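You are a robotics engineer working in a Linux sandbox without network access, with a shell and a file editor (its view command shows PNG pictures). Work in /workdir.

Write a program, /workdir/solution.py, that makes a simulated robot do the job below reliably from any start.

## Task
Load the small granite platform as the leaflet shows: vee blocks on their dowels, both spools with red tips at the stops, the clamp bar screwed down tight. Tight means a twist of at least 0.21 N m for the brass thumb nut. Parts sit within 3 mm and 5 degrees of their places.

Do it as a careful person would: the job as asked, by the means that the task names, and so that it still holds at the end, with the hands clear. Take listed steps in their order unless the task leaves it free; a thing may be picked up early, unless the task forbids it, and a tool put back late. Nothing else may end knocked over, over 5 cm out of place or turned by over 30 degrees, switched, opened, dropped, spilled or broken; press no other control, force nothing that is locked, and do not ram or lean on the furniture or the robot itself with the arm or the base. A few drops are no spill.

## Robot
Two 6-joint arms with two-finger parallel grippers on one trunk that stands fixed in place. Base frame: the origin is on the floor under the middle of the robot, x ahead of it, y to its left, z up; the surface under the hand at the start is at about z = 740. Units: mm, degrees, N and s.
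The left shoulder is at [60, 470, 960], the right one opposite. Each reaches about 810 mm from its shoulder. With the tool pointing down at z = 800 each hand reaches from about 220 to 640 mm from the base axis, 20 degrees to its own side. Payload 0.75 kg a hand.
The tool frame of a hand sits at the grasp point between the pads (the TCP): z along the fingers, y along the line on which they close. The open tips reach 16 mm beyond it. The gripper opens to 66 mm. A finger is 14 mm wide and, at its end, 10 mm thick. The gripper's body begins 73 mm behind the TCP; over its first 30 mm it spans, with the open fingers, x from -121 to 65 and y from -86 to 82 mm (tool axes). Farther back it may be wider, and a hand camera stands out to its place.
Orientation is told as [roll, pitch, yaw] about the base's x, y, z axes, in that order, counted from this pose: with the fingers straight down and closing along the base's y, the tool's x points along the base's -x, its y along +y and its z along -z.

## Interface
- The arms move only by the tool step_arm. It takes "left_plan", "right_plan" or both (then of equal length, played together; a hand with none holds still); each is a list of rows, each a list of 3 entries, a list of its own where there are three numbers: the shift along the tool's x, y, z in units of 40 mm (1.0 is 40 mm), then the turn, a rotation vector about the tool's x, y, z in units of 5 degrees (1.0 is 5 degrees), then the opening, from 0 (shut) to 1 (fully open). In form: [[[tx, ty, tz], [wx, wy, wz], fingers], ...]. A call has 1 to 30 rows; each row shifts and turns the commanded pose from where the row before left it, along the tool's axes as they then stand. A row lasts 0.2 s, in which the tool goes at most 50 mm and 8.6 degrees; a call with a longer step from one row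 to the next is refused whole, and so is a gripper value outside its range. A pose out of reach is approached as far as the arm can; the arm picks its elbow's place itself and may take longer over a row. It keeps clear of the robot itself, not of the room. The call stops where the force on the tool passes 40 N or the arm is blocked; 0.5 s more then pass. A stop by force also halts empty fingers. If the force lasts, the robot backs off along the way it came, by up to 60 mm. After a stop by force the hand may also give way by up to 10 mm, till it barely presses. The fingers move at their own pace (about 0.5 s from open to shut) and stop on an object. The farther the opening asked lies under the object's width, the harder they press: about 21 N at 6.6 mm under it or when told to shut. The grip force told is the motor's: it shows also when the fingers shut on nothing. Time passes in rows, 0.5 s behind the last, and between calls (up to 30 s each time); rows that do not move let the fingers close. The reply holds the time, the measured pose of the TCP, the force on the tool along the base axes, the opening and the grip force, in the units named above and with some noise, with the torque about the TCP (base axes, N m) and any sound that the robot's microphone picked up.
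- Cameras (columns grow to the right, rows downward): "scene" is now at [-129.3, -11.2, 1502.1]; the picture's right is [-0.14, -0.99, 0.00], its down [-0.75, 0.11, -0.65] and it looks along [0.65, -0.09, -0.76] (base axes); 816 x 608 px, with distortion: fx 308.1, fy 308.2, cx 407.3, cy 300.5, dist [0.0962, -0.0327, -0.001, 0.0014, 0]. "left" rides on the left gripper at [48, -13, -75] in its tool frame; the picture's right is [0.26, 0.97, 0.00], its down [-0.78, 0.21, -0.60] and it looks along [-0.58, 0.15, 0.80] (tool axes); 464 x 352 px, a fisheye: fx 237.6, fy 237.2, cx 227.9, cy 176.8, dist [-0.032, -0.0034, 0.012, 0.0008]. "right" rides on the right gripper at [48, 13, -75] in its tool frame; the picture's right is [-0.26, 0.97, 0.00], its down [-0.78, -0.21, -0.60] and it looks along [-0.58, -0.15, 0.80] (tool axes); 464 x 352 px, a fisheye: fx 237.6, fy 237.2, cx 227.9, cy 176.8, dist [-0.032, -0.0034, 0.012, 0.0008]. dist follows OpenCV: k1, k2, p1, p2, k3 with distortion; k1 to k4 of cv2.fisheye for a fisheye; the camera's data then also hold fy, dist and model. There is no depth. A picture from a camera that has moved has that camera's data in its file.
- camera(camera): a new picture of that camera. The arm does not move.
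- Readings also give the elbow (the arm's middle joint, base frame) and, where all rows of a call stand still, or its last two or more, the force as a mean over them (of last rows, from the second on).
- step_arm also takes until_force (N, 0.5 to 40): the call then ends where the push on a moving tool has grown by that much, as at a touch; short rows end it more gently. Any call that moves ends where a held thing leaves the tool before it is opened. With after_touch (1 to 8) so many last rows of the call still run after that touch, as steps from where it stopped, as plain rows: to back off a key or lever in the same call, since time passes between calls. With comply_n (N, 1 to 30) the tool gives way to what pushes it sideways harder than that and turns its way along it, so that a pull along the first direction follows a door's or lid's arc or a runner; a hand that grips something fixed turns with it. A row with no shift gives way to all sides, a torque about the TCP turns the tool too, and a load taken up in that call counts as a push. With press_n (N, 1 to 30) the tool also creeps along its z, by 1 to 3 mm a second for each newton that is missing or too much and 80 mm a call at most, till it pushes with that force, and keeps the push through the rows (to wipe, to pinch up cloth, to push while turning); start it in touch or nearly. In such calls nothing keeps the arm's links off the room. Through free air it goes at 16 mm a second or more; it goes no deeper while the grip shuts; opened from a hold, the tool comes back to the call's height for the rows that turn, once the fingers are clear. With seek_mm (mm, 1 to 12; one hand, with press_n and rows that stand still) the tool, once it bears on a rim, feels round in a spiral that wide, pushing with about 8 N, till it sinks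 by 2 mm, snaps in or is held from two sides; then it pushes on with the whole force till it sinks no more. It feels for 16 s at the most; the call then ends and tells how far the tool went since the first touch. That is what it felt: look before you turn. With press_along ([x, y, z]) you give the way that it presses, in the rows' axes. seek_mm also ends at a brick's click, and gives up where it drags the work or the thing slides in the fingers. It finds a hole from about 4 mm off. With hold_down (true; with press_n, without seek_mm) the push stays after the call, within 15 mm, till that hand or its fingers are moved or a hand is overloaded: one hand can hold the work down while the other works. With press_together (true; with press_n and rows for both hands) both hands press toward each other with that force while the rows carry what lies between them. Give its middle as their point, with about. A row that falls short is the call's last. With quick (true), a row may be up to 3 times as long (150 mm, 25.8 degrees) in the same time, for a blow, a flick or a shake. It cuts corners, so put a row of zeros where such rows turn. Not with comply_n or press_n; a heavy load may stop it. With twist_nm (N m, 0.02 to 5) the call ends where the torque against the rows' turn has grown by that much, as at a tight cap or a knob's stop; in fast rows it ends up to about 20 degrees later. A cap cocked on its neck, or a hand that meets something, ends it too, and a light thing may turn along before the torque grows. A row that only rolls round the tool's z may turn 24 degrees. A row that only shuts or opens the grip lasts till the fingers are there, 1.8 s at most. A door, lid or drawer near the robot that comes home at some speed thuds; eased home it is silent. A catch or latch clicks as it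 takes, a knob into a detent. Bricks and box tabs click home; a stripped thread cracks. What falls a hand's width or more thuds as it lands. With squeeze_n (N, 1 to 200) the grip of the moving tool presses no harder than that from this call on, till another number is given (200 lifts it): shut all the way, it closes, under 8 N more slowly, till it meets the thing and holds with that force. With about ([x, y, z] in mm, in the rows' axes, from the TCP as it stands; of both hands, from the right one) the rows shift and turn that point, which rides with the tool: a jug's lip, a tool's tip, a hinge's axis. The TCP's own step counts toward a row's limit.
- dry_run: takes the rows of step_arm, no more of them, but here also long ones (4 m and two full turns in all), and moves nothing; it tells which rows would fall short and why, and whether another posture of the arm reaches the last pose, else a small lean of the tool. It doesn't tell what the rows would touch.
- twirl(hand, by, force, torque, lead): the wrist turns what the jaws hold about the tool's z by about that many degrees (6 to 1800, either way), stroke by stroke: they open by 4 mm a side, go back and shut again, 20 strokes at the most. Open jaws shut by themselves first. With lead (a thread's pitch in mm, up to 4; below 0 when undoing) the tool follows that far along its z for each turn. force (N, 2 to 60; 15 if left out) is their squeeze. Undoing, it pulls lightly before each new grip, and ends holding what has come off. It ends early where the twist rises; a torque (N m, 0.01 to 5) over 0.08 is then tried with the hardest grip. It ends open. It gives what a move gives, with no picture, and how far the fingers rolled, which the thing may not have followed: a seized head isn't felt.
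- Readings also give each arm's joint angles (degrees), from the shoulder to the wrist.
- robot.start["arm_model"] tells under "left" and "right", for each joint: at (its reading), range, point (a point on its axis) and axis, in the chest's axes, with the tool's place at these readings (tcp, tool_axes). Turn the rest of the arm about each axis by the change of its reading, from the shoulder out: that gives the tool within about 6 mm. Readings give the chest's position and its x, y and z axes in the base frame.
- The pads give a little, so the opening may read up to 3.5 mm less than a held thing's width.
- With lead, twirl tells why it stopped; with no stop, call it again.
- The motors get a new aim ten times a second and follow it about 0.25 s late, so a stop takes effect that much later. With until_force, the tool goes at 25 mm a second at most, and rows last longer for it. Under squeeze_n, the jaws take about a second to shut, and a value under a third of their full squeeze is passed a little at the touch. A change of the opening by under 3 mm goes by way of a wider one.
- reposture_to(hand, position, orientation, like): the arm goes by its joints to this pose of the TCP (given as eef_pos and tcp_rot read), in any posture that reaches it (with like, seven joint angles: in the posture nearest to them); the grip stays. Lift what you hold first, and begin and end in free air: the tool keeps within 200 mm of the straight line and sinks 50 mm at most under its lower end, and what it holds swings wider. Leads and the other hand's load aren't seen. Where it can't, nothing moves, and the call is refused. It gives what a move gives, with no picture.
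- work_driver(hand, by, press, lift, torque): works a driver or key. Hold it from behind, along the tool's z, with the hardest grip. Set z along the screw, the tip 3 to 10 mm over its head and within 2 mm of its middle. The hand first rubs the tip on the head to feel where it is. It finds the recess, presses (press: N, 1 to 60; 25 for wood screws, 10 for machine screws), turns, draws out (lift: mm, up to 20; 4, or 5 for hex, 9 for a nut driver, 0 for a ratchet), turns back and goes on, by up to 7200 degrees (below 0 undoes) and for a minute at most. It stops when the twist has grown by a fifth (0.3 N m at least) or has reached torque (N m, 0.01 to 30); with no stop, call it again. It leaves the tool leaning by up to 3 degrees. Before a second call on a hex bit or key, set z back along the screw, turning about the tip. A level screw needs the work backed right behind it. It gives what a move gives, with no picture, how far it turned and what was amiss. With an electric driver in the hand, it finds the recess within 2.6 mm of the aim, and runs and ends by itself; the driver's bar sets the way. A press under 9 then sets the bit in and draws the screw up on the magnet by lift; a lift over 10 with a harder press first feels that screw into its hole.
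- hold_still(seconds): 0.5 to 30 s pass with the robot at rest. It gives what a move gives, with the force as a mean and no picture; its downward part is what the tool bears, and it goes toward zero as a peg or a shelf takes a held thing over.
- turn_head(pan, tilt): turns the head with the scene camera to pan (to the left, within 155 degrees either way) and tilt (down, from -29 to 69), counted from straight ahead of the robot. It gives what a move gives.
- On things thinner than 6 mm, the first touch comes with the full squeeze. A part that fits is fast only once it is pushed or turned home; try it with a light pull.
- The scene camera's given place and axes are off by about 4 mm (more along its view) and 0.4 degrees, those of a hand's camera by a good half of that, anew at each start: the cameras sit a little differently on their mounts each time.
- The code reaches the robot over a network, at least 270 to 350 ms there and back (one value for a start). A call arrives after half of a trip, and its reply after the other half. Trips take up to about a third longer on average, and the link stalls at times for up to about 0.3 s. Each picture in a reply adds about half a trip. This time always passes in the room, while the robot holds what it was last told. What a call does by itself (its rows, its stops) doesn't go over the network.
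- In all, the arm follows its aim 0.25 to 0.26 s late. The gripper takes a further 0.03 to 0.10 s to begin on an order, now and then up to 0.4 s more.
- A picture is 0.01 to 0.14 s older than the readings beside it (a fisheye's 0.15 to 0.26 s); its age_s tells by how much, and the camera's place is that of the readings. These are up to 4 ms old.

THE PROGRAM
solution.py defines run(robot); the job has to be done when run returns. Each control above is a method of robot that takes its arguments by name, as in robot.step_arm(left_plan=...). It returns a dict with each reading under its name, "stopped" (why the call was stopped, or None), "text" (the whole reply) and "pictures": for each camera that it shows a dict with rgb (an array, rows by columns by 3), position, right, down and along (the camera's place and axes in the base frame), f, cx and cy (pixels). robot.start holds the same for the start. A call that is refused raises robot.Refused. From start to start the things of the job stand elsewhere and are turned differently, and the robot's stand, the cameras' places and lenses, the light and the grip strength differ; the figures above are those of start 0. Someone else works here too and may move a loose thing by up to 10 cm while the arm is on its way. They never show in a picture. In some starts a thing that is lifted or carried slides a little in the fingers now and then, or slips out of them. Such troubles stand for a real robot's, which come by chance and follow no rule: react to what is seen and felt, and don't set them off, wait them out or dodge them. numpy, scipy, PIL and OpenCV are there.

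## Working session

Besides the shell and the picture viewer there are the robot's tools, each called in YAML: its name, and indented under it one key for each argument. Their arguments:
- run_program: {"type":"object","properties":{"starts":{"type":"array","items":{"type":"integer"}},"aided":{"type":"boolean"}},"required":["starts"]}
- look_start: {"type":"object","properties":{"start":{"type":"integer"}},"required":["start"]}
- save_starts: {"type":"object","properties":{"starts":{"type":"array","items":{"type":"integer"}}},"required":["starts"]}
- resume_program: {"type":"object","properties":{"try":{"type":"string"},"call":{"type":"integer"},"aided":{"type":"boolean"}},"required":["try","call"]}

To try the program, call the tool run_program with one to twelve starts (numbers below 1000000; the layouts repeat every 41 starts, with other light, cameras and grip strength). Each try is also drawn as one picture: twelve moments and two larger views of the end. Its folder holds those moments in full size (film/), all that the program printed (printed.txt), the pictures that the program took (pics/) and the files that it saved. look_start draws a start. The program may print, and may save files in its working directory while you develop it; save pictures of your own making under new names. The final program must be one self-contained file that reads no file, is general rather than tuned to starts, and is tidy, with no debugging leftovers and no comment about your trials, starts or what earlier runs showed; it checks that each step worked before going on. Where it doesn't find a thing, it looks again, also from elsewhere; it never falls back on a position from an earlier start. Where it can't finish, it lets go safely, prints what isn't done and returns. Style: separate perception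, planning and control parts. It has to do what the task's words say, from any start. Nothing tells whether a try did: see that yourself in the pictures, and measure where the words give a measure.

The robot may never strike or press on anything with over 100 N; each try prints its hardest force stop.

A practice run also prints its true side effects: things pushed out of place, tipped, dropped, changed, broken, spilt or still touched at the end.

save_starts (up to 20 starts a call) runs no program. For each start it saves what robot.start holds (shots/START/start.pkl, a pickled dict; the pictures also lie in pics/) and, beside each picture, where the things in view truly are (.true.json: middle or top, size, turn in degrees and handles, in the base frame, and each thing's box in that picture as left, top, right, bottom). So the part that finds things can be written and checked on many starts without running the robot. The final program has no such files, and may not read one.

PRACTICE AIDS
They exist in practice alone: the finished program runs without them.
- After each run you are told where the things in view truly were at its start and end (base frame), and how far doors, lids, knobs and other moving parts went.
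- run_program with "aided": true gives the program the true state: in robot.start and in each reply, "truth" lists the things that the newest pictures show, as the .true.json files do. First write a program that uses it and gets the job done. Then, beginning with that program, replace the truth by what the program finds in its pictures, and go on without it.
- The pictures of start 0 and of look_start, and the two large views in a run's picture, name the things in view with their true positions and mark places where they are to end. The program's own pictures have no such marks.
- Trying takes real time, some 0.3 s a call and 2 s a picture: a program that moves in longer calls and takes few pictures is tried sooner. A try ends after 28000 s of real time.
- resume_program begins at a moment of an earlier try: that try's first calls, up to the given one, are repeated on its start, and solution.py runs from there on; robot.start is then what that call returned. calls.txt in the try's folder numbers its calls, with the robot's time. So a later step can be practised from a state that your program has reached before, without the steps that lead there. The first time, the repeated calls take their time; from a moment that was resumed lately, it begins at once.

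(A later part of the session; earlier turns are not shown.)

```bash
cd /workdir && cat src/e_skills.py
```

```text
def get_ready(hand):
    """Park an empty hand and find how its camera sits on it."""
    first = Picture(hand.link.robot.start['pictures'][hand.side])
    told = inv(first.pose) @ hand.read_pose
    hand.free_move(hand.parking, 34)
    mounts = [find_mount(picture, picture.pose @ told, hand.opening) for picture in (first, hand.link.picture(hand.side))]
    mounts = [mount for mount in mounts if mount is not None] or [told]
    hand.calibration = Calibration(hand.model, told, np.mean(mounts, axis=0))


def look_at(hand, point, distance, heading=None, tilt=0.0):
    """Take a picture of a point; None if there is no place to see it from."""
    tool = plan_view(hand, Obstacles.of(hand.room), point, distance, heading, tilt)
    if tool is None:
        return None
    hand.fingers = FULL_OPENING
    hand.travel(hand.joints(tool))
    return hand.look()


def calibrate(hand):
    middle = hand.room.platform[:3, 3]
    outward = np.arctan2(*(middle - hand.model.shoulder)[1::-1])
    for distance, swing, tilt in ((270, -35, 30), (260, 40, 40), (230, 0, 10)):
        sight = look_at(hand, middle, distance, outward + rad(swing), rad(tilt))
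        found = sight is not None and sight.locate_hand()
        note('calibrate', hand.side, found, deg(hand.calibration.errors[:6]), hand.calibration.errors[6:12])
    if not hand.calibration.views:
        raise Setback(f'the {hand.side} hand does not see the platform')


def width_fits(hand, width):
    return width - 5.5 < hand.opening < width + 3


def pick(hand, leg):
    """Grip a part and lift it."""
    part, kind, width = leg.part, leg.part.kind, leg.part.kind.widths[leg.grip]
    twin = inv(part.pose) @ leg.pose_at(leg.start)
    grip = twin @ kind.grips[leg.grip]
    hand.travel(hand.joints(backed_off(part.pose @ grip, 45)))
    hand.set_fingers(width + 2 * leg.start.gap)
    lean = 6 if part.on_platform else 1
    for distance, spread in ((20, [4, 4, 3, lean, lean, 4]), (0, [2, 2, 2, 0.7 * lean, 0.7 * lean, 2])):
        fit = hand.look().measure(part, spread)
        moved = offset(fit.pose, part.pose)
        note('pick', kind.name, distance, 'share', round(fit.share, 2), fit.count, moved[:3], deg(moved[3:]), fit.doubt[:3])
        if fit.share < kind.least_share or fit.count < 20:
            raise Setback(f'the {kind.name} is not where it was')
        part.pose = fit.pose
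        hand.settle(backed_off(part.pose @ grip, distance), 2.0 if distance else 1.3)
    hand.held = inv(hand.tool) @ part.pose @ twin
    hand.held = shift(0, -carry(hand.held @ kind.grips[leg.grip], PAD)[1], 0) @ hand.held
    hand.gripped = hand.held
    hand.close_on(width)
    note('gripped', hand.opening, 'of', width, hand.reading('grasp_force'))
    if not width_fits(hand, width):
        raise Setback(f'the grip on the {kind.name} is not as planned')
    hand.part = part
    hand.room.loose.remove(part)
    hand.free_move(hand.joints(shift(0, 0, leg.start.rise) @ hand.tool), 6)
    check_hold(hand)
    hand.gripped = hand.held


def check_hold(hand):
    """See how the part sits in the fingers; gives the picture."""
    sight = hand.look()
    held, slid = sight.measure_held(hand.part.kind, hand.gripped) if hand.opening > 8 else (None, True)
    if held is None:
        raise Setback(f'the {hand.part.kind.name} is not in the fingers')
    moved = untwist(shift(-PAD) @ held @ inv(hand.held) @ shift(PAD))
    note('  held', hand.opening, 'SLID' * slid, 'moved', moved[:3], deg(moved[3:]), 'F', hand.reading('ft_force'))
    hand.held, hand.gripped = held, held if slid else hand.gripped
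    return sight


def locate_held(hand, lasting):
    """The held part's pose in the room, measured against the platform."""
    sight = check_hold(hand)
    if not sight.locate_hand(lasting):
        note('  platform not seen')
    return sight.tool @ hand.held


def draw_back(hand):
    """Move the fingers back and up, as far as the arm allows."""
    tools = np.array([backed_off(hand.tool, distance) for distance in (2, 5, 10, 18, 30, 45)])
    q, left = hand.calibration.joints(tools)
    if ((left > 3) & (hand.model.leeway(q) > rad(-1))).all():
        hand.play(list(q))
    else:
        hand.follow(raised(hand.calibration, hand.q, hand.tool[2, 3] + 40), 8)


def let_go(hand, gap):
    """Open the fingers, draw back, and put the part on the list of loose ones."""
    part = hand.part
    part.pose, part.seen_closely, hand.part = hand.tool @ hand.held, True, None
    hand.room.loose.append(part)
    hand.relax()
    hand.set_fingers(hand.opening + 1 + 2 * gap)
    draw_back(hand)
    return part


def lay_down(hand, pose, seen=True):
    """Set the held part down on a level face; with `seen` false it is not known how it sits in the fingers."""
    hand.travel(hand.joints(shift(0, 0, 22) @ pose @ inv(hand.held)))
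    if seen:
        sight = check_hold(hand)
        if Part(hand.part.kind, pose).on_platform:
            sight.locate_hand()
        hand.settle(shift(0, 0, 8) @ pose @ inv(hand.held), 2.5)
    tool = pose @ inv(hand.held)
    hand.take_stock()
    for z in np.arange(2 if seen else 17, -14, -3):
        hand.glide([shift(0, 0, z + 1.5) @ tool, shift(0, 0, z) @ tool])
        note('  lower', z, round(hand.tool[2, 3] - tool[2, 3], 1), hand.reading('ft_force'))
        if hand.tool[2, 3] - tool[2, 3] > z + 3.5:
            break
    return let_go(hand, 6.5)


def come_free(hand):
    """After a setback: draw back from whatever the hand is at, and lay down what it holds."""
    if hand.opening < 8:
        hand.part = None
    if hand.part is None:
        if Obstacles.of(hand.room).clearance(hand.tool, *hand.skin()) < 15:
            hand.relax()
            hand.set_fingers(max(hand.fingers, hand.opening + 8))
            draw_back(hand)
        return
    hand.follow(raised(hand.calibration, hand.q, hand.tool[2, 3] + 30), 6)
    held = hand.look().measure_held(hand.part.kind, hand.gripped)[0]
    if held is not None:
        hand.held = hand.gripped = held
    lay_down(hand, plan_lay_down(hand), held is not None)


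def line_up(hand, aim, tolerance, reach):
    """Bring the held part to a pose in free air, by sight; its points up to `reach` from its middle count."""
    for _ in range(5):
        hand.nudge(aim @ inv(hand.held), hand.held[:3, 3])
        off = offset(locate_held(hand, True), aim)
        note('  line up', off[:3], deg(off[3:]))
        if norm(off[:2]) + 0.5 * reach * abs(off[5]) < tolerance and abs(off[2]) + reach * norm(off[3:5]) < 3.5:
            break


def seen_off(hand, pose):
    """How far the held part is from a pose, by sight, while it may be touching something."""
    local = hand.calibration.local
    off = offset(locate_held(hand, False), pose)
    hand.calibration.local = local
    note('  seen', off[:3], deg(off[3:]), hand.reading('ft_force'))
    return off


DOWN = np.array([0, 0, -1.0])
NUDGES = [(0, 0)] * 2 + [(1.5, 0), (-1.5, 0), (0, 1.5), (0, -1.5), (0, 0)]


def wiggle(hand, tool, radius, force):
    """Two turns round a pose and back to it, pushing down lightly."""
    shares = np.r_[np.linspace(0.4, 1, 5), np.ones(10), 0.5, 0]
    hand.glide([shift(level(k * np.pi / 4) * radius * share) @ tool for k, share in enumerate(shares)], keenness=25,
               pushes=[DOWN * force * min(1, (k + 1) / 3) for k in range(len(shares))])


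def thread_on(hand, pose, rise, reach):
    """Work the held part's holes, `reach` from its middle, over pins that end `rise` above its seat.

    Gives the tool's pose at the seat. A part that has one hole on its pin is not lifted, for it would wedge.
    """
    force = 2.0 if reach > 50 else 4.0
    for x, y in NUDGES:
        aim = shift(x, y, 0) @ pose
        line_up(hand, shift(0, 0, rise + 6) @ aim, 1.3, reach)
        hand.take_stock()
        tool, height = aim @ inv(hand.held), rise - 1.5
        hand.glide([shift(0, 0, rise + z) @ tool for z in (4, 2, 0.5, -1)])
        high = rise
        for attempt, radius in enumerate((1.3, 2.0, 2.6, 1.6, 2.2, 3.0, 1.6, 3.0)):
            wiggle(hand, shift(0, 0, height) @ tool, 1.0 if high < rise - 2.2 else radius, force)
            off = seen_off(hand, aim)
            low, high = off[2] + np.array([-1, 1]) * abs(reach * np.cross(off[3:], pose[:3, 0])[2])
            if high < rise - 3.5 and norm(off[:2]) < 3:
                return tool
            if low > rise - 6 and high > rise - 2.2 and (attempt > 1 or norm(off[:2]) > 3.5):
                break
            height -= 2 if high < rise - 2.2 else np.clip(low - rise + 2, 0, 2)
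            tool = shift(*(-0.5 * off[:2]), 0) @ turned_about(tool, turn(2, -0.5 * off[5] * (reach > 0)), pose[:3, 3])
        else:
            break
        hand.glide([shift(0, 0, z) @ tool for z in np.linspace(min(off[2], rise) + 2, rise + 8, 4)])
    raise Setback(f'the {hand.part.kind.name} does not go on')


def bring_over(hand, pose, height):
    """Carry the held part to a height above a pose on the platform."""
    hand.travel(hand.joints(shift(0, 0, height) @ pose @ inv(hand.held)))
    locate_held(hand, True)
    tool = pose @ inv(hand.held)
    if Obstacles.of(hand.room).gaps(tool, hand_skin(hand.side, hand.opening + 4)[0]).min() < 0:
        raise Setback(f'the {hand.part.kind.name} has slid too far in the fingers')


def seat_on_pins(hand, seat, pose):
    """Set a vee block on its dowels or the bar on its studs."""
    bring_over(hand, pose, seat.rise + 18)
    tool = thread_on(hand, pose, seat.rise, 22 if seat.kind is VEE else STUD_Y)
    for height in np.arange(seat.rise - 12, 0, -10):
        wiggle(hand, shift(0, 0, height) @ tool, 0.6, 3)
    hand.glide([shift(0, 0, z) @ tool for z in (1, 0, 0)], pushes=[DOWN * force for force in (3, 2, 1)])
    return let_go(hand, 3.5)


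def seat_spool(hand, seat, pose):
    """Lay a spool in its vee blocks and slide it up to the stop."""
    ahead, across = hand.room.platform[:3, :2].T
    short = shift(-4 * ahead) @ pose
    bring_over(hand, short, seat.rise + 15)
    line_up(hand, shift(0, 0, 7) @ short, 1.8, 50)
    hand.take_stock()
    tool = pose @ inv(hand.held)
    hand.glide([shift(-4 * ahead) @ shift(0, 0, z) @ tool for z in (5, 3, 1.5, 0.5, 0)])
    tool = shift(-0.7 * (seen_off(hand, pose)[:3] @ across) * across) @ tool
    for force in (2, 4, 7):
        hand.glide([shift(x * ahead) @ tool for x in (-2, -1, 0, 1, 1)],
                   pushes=[(ahead * force + DOWN * 0.5) * share for share in (0, 0.3, 0.6, 1, 1)])
        if seen_off(hand, pose)[:3] @ ahead > -0.7:
            break
    return let_go(hand, 3.5)


def start_nut(hand, seat, pose):
    """Set a nut on its stud and give it a first turn before letting go."""
    bring_over(hand, pose, seat.rise + 18)
    tool = shift(0, 0, THREAD_START) @ thread_on(hand, pose, seat.rise, 0)
    tools = plan_first_turn(hand, tool, pose[:3, 3])
    hand.glide(tools, pushes=[DOWN * 3] * len(tools))
    off = seen_off(hand, pose)
    if off[2] > THREAD_START + 2.5 or norm(off[:2]) > 2.2:
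        raise Setback('the nut has not caught on its stud')
    return let_go(hand, 4.5)


def nut_height(hand, nut, seat):
    """How far a nut on its stud is above the bar, by sight."""
    sight = hand.look()
    sight.locate_hand(False)
    height = nut.pose[2, 3] - seat[2, 3]
    fit = sight.measure(nut, [0.7, 0.7, 2.5, 0.3, 0.3, 0.3], [shift(0, 0, height + dz) @ seat for dz in (0, -3, 3)])
    off = offset(fit.pose, seat)
    note('  nut', round(fit.share, 2), fit.count, off[:3], 'expected', round(height, 1))
    if fit.share < 0.4 or norm(off[:2]) > 3:
        raise Setback('the nut is not on its stud')
    nut.pose = shift(0, 0, off[2]) @ seat
    return off[2]


def stroke(hand, tools, skip, push):
    """Grip the nut, sweep, let go and sweep back; tells whether the nut held the hand up on the way."""
    goals = [hand.joints(tool) for tool in tools]
    order = list(range(skip, len(goals) - 1, skip)) + [len(goals) - 1]
    rows = hand.finger_rows(0) + [row for k in order for row in hand.rows_to(goals[k], push=DOWN * push, stride=2.5)]
    rows += hand.finger_rows(NUT_OPENING)
    rows += [row for k in list(range(len(goals) - 4, 0, -3)) + [0] for row in hand.rows_to(goals[k], stride=2.8)]
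    stopped = hand.send(rows, quick=True, twist_nm=0.2)
    if stopped and hand.opening < NUT_OPENING - 6:
        hand.fingers = 0.0
    return stopped


def nut_torque(hand):
    """The twist with which a nut resists being turned clockwise."""
    torque, axis = hand.reading('ft_torque'), hand.tool[:3, 2]
    note('  torque', round(torque[2], 2), round(torque @ axis / axis[2], 2), hand.opening, hand.reading('ft_force'))
    return torque[2]


def wring(hand, seat):
    """Turn the gripped nut on in small steps; gives the greatest twist that was felt."""
    start, most = hand.tool, 0.0
    for angle in rad(np.arange(0, 22, 2)):
        hand.glide([turned_about(start, turn(2, -angle), seat[:3, 3])], keenness=25)
        most = max(most, nut_torque(hand))
        note('     at', deg(offset(hand.tool, start)[5]).round(1), offset(hand.tool, start)[:3])
        if most > 0.4 or hand.opening < 26:
            break
    return most


def screw_down(hand, nut, sweep):
    """Turn a nut down its stud, stroke by stroke, until it is tight."""
    seat = shift(nut.pose[0, 3], nut.pose[1, 3], PLATE_Z + BAR_TOP)
    feed = PITCH * STROKE_STEP / (2 * np.pi) * np.arange(len(sweep))
    hand.travel(hand.joints(backed_off(nut.pose @ sweep[0], 45)))
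    hand.set_fingers(NUT_OPENING)
    hand.look().locate_hand()
    hand.settle(backed_off(nut.pose @ sweep[0], 18), 2.5)
    for count in range(int(18 / feed[-1])):
        if count % 3 == 0:
            nut_height(hand, nut, seat)
        height = max(nut.pose[2, 3] - seat[2, 3], 0)
        tools = [shift(0, 0, max(height - down, 0)) @ seat @ grip for down, grip in zip(feed, sweep)]
        hand.settle(tools[0], 2.2)
        hand.take_stock()
        stopped = stroke(hand, tools, 1 if height < 1.5 else 2, 2.0 * (count < 2))
        nut.pose = shift(0, 0, max(height - feed[-1], 0)) @ seat
        if stopped:
            note('stroke', count, stopped, round(height, 1))
            twist_felt = wring(hand, seat) if width_fits(hand, 30) else 0.0
            hand.relax()
            hand.set_fingers(NUT_OPENING)
            here = int(np.argmax([np.trace(tool[:3, :3].T @ hand.tool[:3, :3]) for tool in tools]))
            if twist_felt > 0.33 and nut_height(hand, nut, seat) < 2:
                hand.glide([backed_off(tools[here], d) for d in (5, 10, 18, 30, 45)])
                return
            hand.glide(tools[here::-1])
    raise Setback('the nut does not get tight')
```

```bash
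cd /workdir && cat src/a_geometry.py
```

```text
"""Load the granite platform: four vee blocks, two spools, the clamp bar and two thumb nuts.

Units are mm and radians unless a name says otherwise; poses are 4 x 4 matrices.
The file has five parts: models, perception, planning, control and the job itself.
"""
import functools
import heapq
import itertools

import cv2
import numpy as np
from scipy.spatial import ConvexHull
from scipy.spatial.transform import Rotation

inv = np.linalg.inv
norm = np.linalg.norm
rad = np.radians
deg = np.degrees


class Setback(Exception):
    """A step did not work out; the job looks again and plans anew."""


# ======================================================================================
# Models: poses, the shapes of the things, the arm
# ======================================================================================

def frame(rotation=None, position=(0, 0, 0)):
    pose = np.eye(4)
    if rotation is not None:
        pose[:3, :3] = rotation
    pose[:3, 3] = position
    return pose


def shift(*position):
    return frame(None, np.ravel(position))


def turn(axis, angle):
    """The pose that turns about the x, y or z axis (0, 1, 2)."""
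    i, j = (axis + 1) % 3, (axis + 2) % 3
    pose = np.eye(4)
    pose[i, i] = pose[j, j] = np.cos(angle)
    pose[j, i] = np.sin(angle)
    pose[i, j] = -pose[j, i]
    return pose


def twist(vector):
    """The pose with a shift (first three numbers) and a rotation vector (last three)."""
    return frame(Rotation.from_rotvec(vector[3:]).as_matrix(), vector[:3])


def untwist(pose):
    return np.r_[pose[:3, 3], Rotation.from_matrix(pose[:3, :3]).as_rotvec()]


def carry(pose, points):
    return np.asarray(points, float) @ pose[:3, :3].T + pose[:3, 3]


def unit(vectors):
    return vectors / np.maximum(norm(vectors, axis=-1, keepdims=True), 1e-12)


def least_turn(a, b):
    """The smallest rotation that takes direction a to direction b."""
    axis = np.cross(a, b)
    return twist(np.r_[0, 0, 0, unit(axis) * np.arctan2(norm(axis), np.dot(a, b))])


def turned_about(pose, rotation, point):
    return shift(point) @ rotation @ shift(-np.asarray(point)) @ pose


def offset(pose, aim):
    """How far a pose is shifted and turned from an aim, in the room's axes."""
    return untwist(shift(-aim[:3, 3]) @ pose @ inv(aim) @ shift(aim[:3, 3]))


def between(a, b, count):
    """Poses on the straight way from a (left out) to b."""
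    step = untwist(inv(a) @ b)
    return [a @ twist(step * k / count) for k in range(1, count + 1)]


def box(x0, x1, y0, y1, z0, z1):
    return np.array([(x, y, z) for x in (x0, x1) for y in (y0, y1) for z in (z0, z1)], float)


def cylinder(x, y, radius, z0, z1, sides=20):
    angles = np.arange(sides) * 2 * np.pi / sides
    return np.array([(x + radius * np.cos(a), y + radius * np.sin(a), z) for z in (z0, z1) for a in angles])


class Solid:
    """A convex piece of one paint."""

    def __init__(self, corners, paint):
        self.corners, self.paint = np.asarray(corners, float), paint
        hull = ConvexHull(self.corners)
        _, first, face = np.unique(hull.equations.round(5) + 0.0, axis=0, return_index=True, return_inverse=True)
        face = face.ravel()
        self.planes = hull.equations[first]
        self.edges = np.array([(tri[(k + 1) % 3], tri[(k + 2) % 3], face[i], face[near[k]])
                               for i, (tri, near) in enumerate(zip(hull.simplices, hull.neighbors))
                               for k in range(3) if face[i] < face[near[k]]])
        self.middle = self.corners.mean(0)
        self.radius = norm(self.corners - self.middle, axis=1).max()


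class Shape:
    """A rigid thing made of convex pieces."""

    def __init__(self, pieces):
        self.solids = [Solid(corners, paint) for corners, paint in pieces]
        self.corners = np.concatenate([s.corners for s in self.solids])
        self.ends = np.concatenate([s.corners[s.edges[:, :2]] for s in self.solids])
        self.faces = np.concatenate([s.planes[s.edges[:, 2:]] for s in self.solids])
        owner = np.concatenate([[i] * len(s.edges) for i, s in enumerate(self.solids)])
        self.inside = np.array([s.middle for s in self.solids])[owner]
        self.paints = np.array([s.paint for s in self.solids])[owner]


TABLE_Z = 740.0
PLATE_Z = TABLE_Z + 68      # the platform's frame lies in the middle of the plate's top
POCKET_Z = TABLE_Z + 13     # the floor of the pallet's pockets
SLOT = 38.0                 # the vee blocks stand this far from the middle, along x and y
DOWEL_TOP = 14.0
STUD_Y, POST_TOP, STUD_TOP = 88.0, 46.5, 72.0
STOP_X = 52.0
SPOOL_X, SPOOL_AXIS_Z = 1.5, 32.4
BAR_TOP = 58.2
PITCH, THREAD_START = 1.25, 8.3     # a nut runs down its stud from this height over the bar
STAND = (-600, 186, -700, 700, 0, 840)      # the robot's own table, in the base frame


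def platform_pieces():
    """As the cameras see them, with their broken edges."""
    pieces = [(box(-89.8, 89.8, -149.6, 149.6, -62, -12.4), 'granite'),
              (box(-67.6, 67.6, -114.5, 114.5, -12.4, -0.2), 'side'),
              (box(-67.6, 67.6, -114.5, 114.5, -0.2, 0), 'plate')]
    for b in (-1, 1):
        pieces += [(cylinder(0, b * STUD_Y, 8, 0, POST_TOP), 'post'),
                   (cylinder(0, b * STUD_Y, 3.9, POST_TOP, STUD_TOP - 0.2, 12), 'stud'),
                   (box(STOP_X, 63.2, b * SLOT - 6, b * SLOT + 6, 0, 34.6), 'black')]
        for a in (-1, 1):
            pieces.append((cylinder(a * 55.9, b * 102.9, 4.7, 0, 3.1, 10), 'black'))
            pieces += [(cylinder(a * SLOT, b * (SLOT + d), 3.3, 0, 12.4, 8), 'dowel') for d in (-22, 22)]
    return pieces


def vee_shape():
    """Long side along x, origin in the middle of the underside."""
    pieces = [(box(-28.8, 28.8, -8.7, 8.7, 0, 10.3), 'blue')]
    for s in (-1, 1):
        horn = [(0, 5), (16, 5), (16, 30), (12.7, 30), (0, 17)]
        pieces += [([(s * x, y, z) for x, z in horn for y in (-8.7, 8.7)], 'blue'),
                   (cylinder(s * 22, 0, 3.4, 10.3, 10.32, 12), 'hole')]
    return Shape(pieces)


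def spool_shape():
    """Axis along z, red tip up, origin in the middle."""
    steps = [(-49.3, -24.3, 11, 'steel'), (-24.3, -13.7, 9.6, 'steel'), (-13.7, 13.7, 11, 'steel'),
             (13.7, 24, 9.6, 'red'), (24, 41, 11, 'steel'), (41, 49.2, 11, 'red')]
    return Shape([(cylinder(0, 0, r, z0, z1), paint) for z0, z1, r, paint in steps])


def bar_shape():
    """Long side along x, origin under the middle of the pad."""
    return Shape([(box(-99.7, 99.7, -10.8, 10.8, 3, 15), 'orange'), (box(-60, 60, -9, 9, 0, 3), 'pad')]
                 + [(cylinder(s * STUD_Y, 0, 4.6, 15, 15.02, 14), 'hole') for s in (-1, 1)])


def nut_shape():
    """Axis along z, origin under the hub."""
    return Shape([(cylinder(0, 0, 14.8, 4.8, 17, 28), 'brass'), (cylinder(0, 0, 8, 0, 4.8), 'brass'),
                  (cylinder(0, 0, 4.3, 17, 17.02, 14), 'hole')])


def finger_pieces(grow=0.0):
    """The finger on the tool's +y side with the gripper shut."""
    g = grow
    tip = [(x, y, 15.4 + g) for x in (8.4 + g, -1.5 - g) for y in (-g, 1 + g)]
    tip += [(x, y, -38.6) for x in (19 + g, -20.8 - g) for y in (4.9 - g, 22 + g)]
    outline = [(19.5 + (8.7 + g) * np.cos(a), -50.5 + (8.7 + g) * np.sin(a)) for a in rad(np.arange(-90, 61, 30))]
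    outline += [(19 + g, -38.6), (-20.8 - g, -38.6), (-26 - g, -53), (-23 - g, -59.5)]
    root = [(x, y, z) for x, z in outline for y in ((15.4 - z) * 0.09 - g, 24.7 + g)]
    return [np.array(tip), np.array(root), box(-20 - g, 20 + g, 7 - g, 24.7 + g, -76, -59.5)]


def finger_shapes(grow):
    return {s: Shape([(corners * [1, s, 1], 'finger') for corners in finger_pieces(grow)]) for s in (-1, 1)}


PLATFORM = Shape(platform_pieces())
PALLET = Shape([(box(-75, 75, -35, 35, 0, 35), 'pallet')])
LEAFLET = Shape([(box(0, 3, -210, 210, 0, 305), 'paper')])
LEAFLET_LEAN = rad(30)
FINGER_COVER = finger_shapes(1.0)
FULL_OPENING = 66.0
PAD = np.array([3.0, 0.0, 8.0])     # the middle between the pads, in the tool frame
TIP = np.array([3.4, 0.0, 15.4])    # the middle between the fingers' ends
EYE = np.array([48.0, 0.0, -75.0])  # about where the hand's camera is
LEANS = rad([0, -9, 9, -17, 17])    # fingers may lean away from a wall; the part squares up as they shut


class Kind:
    """A sort of loose part.

    `rests` are the turns in which it lies still, the most useful first; `twins` the turns that leave it the same.
    `bulk` lists boxes and (with a seventh entry) cylinders round it. Each of `pinches` is a place between the pads,
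    how far behind the fingertips it is, the line on which they close, the width there and a cost.
    """

    def __init__(self, name, shape, paint, rests, twins, bulk, pinches):
        self.name, self.shape, self.paint, self.bulk = name, shape, paint, bulk
        self.twins, self.round = np.array(twins), len(twins) > 2
        self.least_share = 0.42 if self.round else 0.55
        self.middle = (shape.corners.min(0) + shape.corners.max(0)) / 2
        self.radius = norm(shape.corners - self.middle, axis=1).max()
        self.mark = np.mean([s.middle for s in shape.solids if s.paint == paint], axis=0)
        self.rests = [self.resting(rest) for rest in rests]
        grips = []
        for place, depth, line, width, cost in pinches:
            across = unit(np.cross(line, [0, 0, -1.0]))
            square = frame(np.c_[across, line, np.cross(across, line)], place)
            grips += [([square @ shift(0, 0, -4 * abs(lean)) @ turn(0, lean) @ turn(1, angle) @ shift([0, 0, depth] - TIP)
                        for lean in LEANS], width, cost) for angle in rad(np.arange(0, 360, 5))]
        leaning, self.widths, costs = (np.array(column) for column in zip(*grips))
        self.grips, self.leaning = leaning[:, 0], leaning.swapaxes(0, 1)
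        eyes = self.grips[:, :3, :3] @ EYE + self.grips[:, :3, 3]
        away = norm(eyes - np.clip(eyes, shape.corners.min(0), shape.corners.max(0)), axis=1)
        self.grip_costs = costs + (np.maximum(48 - away, 0) / 9) ** 2

    def resting(self, rotation):
        """The part, turned, with its middle over the origin and its lowest point at z = 0."""
        x, y, _ = carry(rotation, self.middle)
        return shift(-x, -y, -carry(rotation, self.shape.corners)[:, 2].min()) @ rotation


def level(angle):
    return np.array([np.cos(angle), np.sin(angle), 0.0])


UPRIGHT, ON_SIDE, UPSIDE_DOWN = np.eye(4), turn(0, np.pi / 2), turn(0, np.pi)
HALF_TURNS = [turn(2, a) for a in (0, np.pi)]
ALL_TURNS = [turn(2, a) for a in rad(np.arange(0, 360, 15))]
VEE = Kind('vee block', vee_shape(), 'blue', [UPRIGHT, ON_SIDE, UPSIDE_DOWN], HALF_TURNS,
           [(-29, 29, -9, 9, 0, 10), (-16, 16, -9, 9, 0, 30)],
           [((0, 0, 24), 5, level(0), 32, 0.0), ((0, 0, 25), 2, level(0), 32, 0.6),
            ((0, 0, 12), 6, level(np.pi / 2), 18, 0.3)]
           + [((s * 11, 0, 19), 4, level(np.pi / 2), 18, 1.0) for s in (-1, 1)]
           + [((0, 0, 23), 4, level(s * np.arctan2(9, 16)), 36.7, 1.6) for s in (-1, 1)])
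SPOOL = Kind('spool', spool_shape(), 'red', [turn(1, np.pi / 2), UPRIGHT, UPSIDE_DOWN], ALL_TURNS,
             [(-11, 11, -11, 11, -50, 50, True)],
             [((0, 0, z), 6.5, level(0), 22, abs(z) / 20) for z in (-7, 0, 7)])
BAR = Kind('clamp bar', bar_shape(), 'orange', [UPRIGHT, ON_SIDE, UPSIDE_DOWN], HALF_TURNS,
           [(-100, 100, -11, 11, 0, 15)],
           [((x, 0, 11), 6, level(np.pi / 2), 22, (x / 28) ** 2) for x in range(-50, 51, 10)])
NUT = Kind('thumb nut', nut_shape(), 'brass', [UPRIGHT, ON_SIDE, UPSIDE_DOWN], ALL_TURNS,
           [(-15, 15, -15, 15, 0, 17, True)], [((0, 0, 11), 3, level(0), 30, 0.0)])
KINDS = (VEE, SPOOL, BAR, NUT)


class Part:
    """A part, where it was last seen, and other poses that would have looked much the same."""

    def __init__(self, kind, pose, lookalikes=()):
        self.kind, self.pose, self.lookalikes = kind, pose, list(lookalikes)
        self.seen_closely = False

    @property
    def middle(self):
        return carry(self.pose, self.kind.middle)

    @property
    def mark(self):
        """The middle of its paint."""
        return carry(self.pose, self.kind.mark)

    @property
    def in_pocket(self):
        return bool(self.kind is SPOOL and abs(self.pose[2, 2]) > 0.9)

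    @property
    def on_platform(self):
        return self.middle[2] > PLATE_Z - 6 and not self.in_pocket

    def could_be(self, other):
        return self.kind is other.kind and norm(self.mark - other.mark) < max(25, 0.6 * self.kind.radius)


class Seat:
    """Where a part belongs on the platform; `rise` is how far above it the part is clear of its pins."""

    def __init__(self, name, kind, pose, rise):
        self.name, self.kind, self.pose, self.rise = name, kind, pose, rise

    @property
    def rests_on(self):
        """The seats that cannot be filled while this one is."""
        below = [seat for seat in SEATS if KINDS.index(seat.kind) < KINDS.index(self.kind)]
        return [seat for seat in below if self.kind is not SPOOL or seat.pose[1, 3] == self.pose[1, 3]]


SIDES = {'left': 1, 'right': -1}
SEATS = ([Seat(f'{row} {side} vee block', VEE, shift(x, s * SLOT, 0) @ turn(2, np.pi / 2), DOWEL_TOP)
          for row, x in (('far', SLOT), ('near', -SLOT)) for side, s in SIDES.items()]
         + [Seat(f'{side} spool', SPOOL, shift(SPOOL_X, s * SLOT, SPOOL_AXIS_Z) @ turn(1, np.pi / 2), 14.0)
            for side, s in SIDES.items()]
         + [Seat('clamp bar', BAR, shift(0, 0, BAR_TOP - 15) @ turn(2, np.pi / 2), STUD_TOP - BAR_TOP + 12)]
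         + [Seat(f'{side} thumb nut', NUT, shift(0, s * STUD_Y, BAR_TOP), STUD_TOP - BAR_TOP)
            for side, s in SIDES.items()])


@functools.lru_cache(maxsize=None)
def platform_with(seats):
    """The platform as one shape with the parts in some seats."""
    return Shape(platform_pieces() + [(carry(seat.pose, solid.corners), solid.paint) for seat in seats
                                      for solid in seat.kind.shape.solids if solid.paint != 'hole'])


class Room:
    """What stands where. All poses are in the base frame as the scene camera first had it."""

    def __init__(self, platform, leaflet):
        self.platform, self.leaflet, self.pallet = platform, leaflet, None
        self.loose, self.seated = [], {}

    def parts(self, without=None):
        return [part for part in self.loose + list(self.seated.values()) if part is not without]

    def lacks(self, kind):
        """Whether a part of this kind is not accounted for."""
        return sum(part.kind is kind for part in self.parts()) < sum(seat.kind is kind for seat in SEATS)

    @property
    def landmark(self):
        """The platform with the vee blocks that are on their dowels."""
        return platform_with(tuple(seat for seat in self.seated if seat.kind is VEE))

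    def bodies(self, camera, without=None, without_loose=None, landmark=True):
        """The things' shapes with their poses in a camera's frame, but for one part or the loose ones of a kind."""
        parts = [part for part in self.loose if part.kind is not without_loose]
        parts += [part for part in self.seated.values() if landmark or part.kind is not VEE]
        things = [(part.kind.shape, part.pose) for part in parts if part is not without]
        things += [(PLATFORM, self.platform)] * landmark + [(PALLET, self.pallet)] * (self.pallet is not None)
        return [(shape, inv(camera) @ pose) for shape, pose in things]

    def in_work_area(self, point):
        """Whether a point is on this job's part of the table and in front of the leaflet."""
        x, y, _ = carry(inv(self.platform), point)
        depth, across, _ = carry(inv(self.leaflet), [point[0], point[1], TABLE_Z])
        return -300 < x < 260 and abs(y) < 600 and (depth < 0 or abs(across) > 230)

    def floors(self, point, slack):
        """The heights of the level faces on which a part near a point may stand."""
        x, y, _ = np.abs(carry(inv(self.platform), point))
        on_slab, on_plate = max(x - 90, y - 150), max(x - 68, y - 115)
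        return ([TABLE_Z] * int(on_slab > -slack) + [PLATE_Z] * int(on_plate < slack)
                + [PLATE_Z - 12] * int(on_slab < slack and on_plate > -slack))


class Kinematics:
    """One arm; the joints are waist, shoulder, elbow, forearm roll, wrist pitch and tool roll."""

    UPPER, CRANK, FORE, HAND = 300.0, 60.0, 300.0, 199.7
    LOW, HIGH = rad([-170, -95, 12, -168, 12, -168]), rad([170, 68.5, 160, 168, 118, 168])

    def __init__(self, side):
        self.sign = 1 if side == 'right' else -1
        self.shoulder = np.array([60.0, -470.0 * self.sign, 960.0])

    def from_reading(self, angles):
        s = self.sign
        return rad(np.array(angles, float)[[0, 1, 3, 4, 5, 6]]) * [s, 1, 1, s, 1, s]

    def chain(self, q):
        """The tool's pose, and a point and the direction of each joint's axis."""
        waist = shift(self.shoulder) @ turn(2, q[0])
        elbow = waist @ turn(1, q[1]) @ shift(self.CRANK, 0, self.UPPER) @ turn(1, q[2])
        wrist = elbow @ shift(0, 0, self.FORE) @ turn(2, q[3])
        tool = wrist @ turn(1, q[4]) @ turn(2, q[5]) @ shift(0, 0, self.HAND)
        points = np.array([waist[:3, 3]] * 2 + [elbow[:3, 3]] + [wrist[:3, 3]] * 3)
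        axes = np.array([waist[:3, 2], waist[:3, 1], waist[:3, 1], elbow[:3, 2], wrist[:3, 1], tool[:3, 2]])
        return tool, points, axes

    def pose(self, q):
        return self.chain(q)[0]

    def jacobian(self, q):
        """The tool's shift and turn, in its own axes, for each joint."""
        tool, points, axes = self.chain(q)
        return np.c_[np.cross(axes, tool[:3, 3] - points) @ tool[:3, :3], axes @ tool[:3, :3]].T

    def load(self, q, payload=0.0):
        """The torque of gravity on each joint in N m."""
        tool, points, axes = self.chain(q)
        elbow, wrist = points[2], points[3]
        masses = [(0.8, (points[1] + 2 * elbow) / 3, 2), (0.32, (2 * elbow + wrist) / 3, 3),
                  (0.41, 0.15 * elbow + 0.85 * wrist, 4), (0.12, wrist + 45 * tool[:3, 2], 5),
                  (0.75, carry(tool, [-25, 0, -100]), 6), (payload, tool[:3, 3], 6)]
        torque = np.zeros(6)
        for mass, place, count in masses:
            arm = place - points[:count]
            torque[:count] += 9.81e-3 * mass * (arm[:, 0] * axes[:count, 1] - arm[:, 1] * axes[:count, 0])
        return torque

    def solve(self, poses):
        """Joint angles for one or many tool poses, and the reach that is left over in mm."""
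        poses = np.asarray(poses)
        wrist = poses[..., :3, 3] - self.HAND * poses[..., :3, 2] - self.shoulder
        upper, crank = np.hypot(self.UPPER, self.CRANK), np.arctan2(self.CRANK, self.UPPER)
        span = norm(wrist, axis=-1)
        bend = np.arccos(np.clip((span ** 2 - upper ** 2 - self.FORE ** 2) / (2 * upper * self.FORE), -1, 1))
        waist = np.arctan2(wrist[..., 1], wrist[..., 0])
        lift = (np.arctan2(np.hypot(wrist[..., 0], wrist[..., 1]), wrist[..., 2])
                - np.arctan2(self.FORE * np.sin(bend), upper + self.FORE * np.cos(bend)))
        cw, sw, cf, sf = np.cos(waist), np.sin(waist), np.cos(lift + bend), np.sin(lift + bend)
        forearm = np.stack([np.stack([cw * cf, sw * cf, -sf], -1), np.stack([-sw, cw, 0 * cw], -1),
                            np.stack([cw * sf, sw * sf, cf], -1)], -2)
        m = forearm @ poses[..., :3, :3]
        q = np.stack([waist, lift - crank, bend + crank, np.arctan2(m[..., 1, 2], m[..., 0, 2]),
                      np.arccos(np.clip(m[..., 2, 2], -1, 1)), np.arctan2(m[..., 2, 1], -m[..., 2, 0])], -1)
        return q, upper + self.FORE - span

    def leeway(self, q):
        """How far the joints are from their limits."""
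        return np.minimum(q - self.LOW, self.HIGH - q).min(-1)
```

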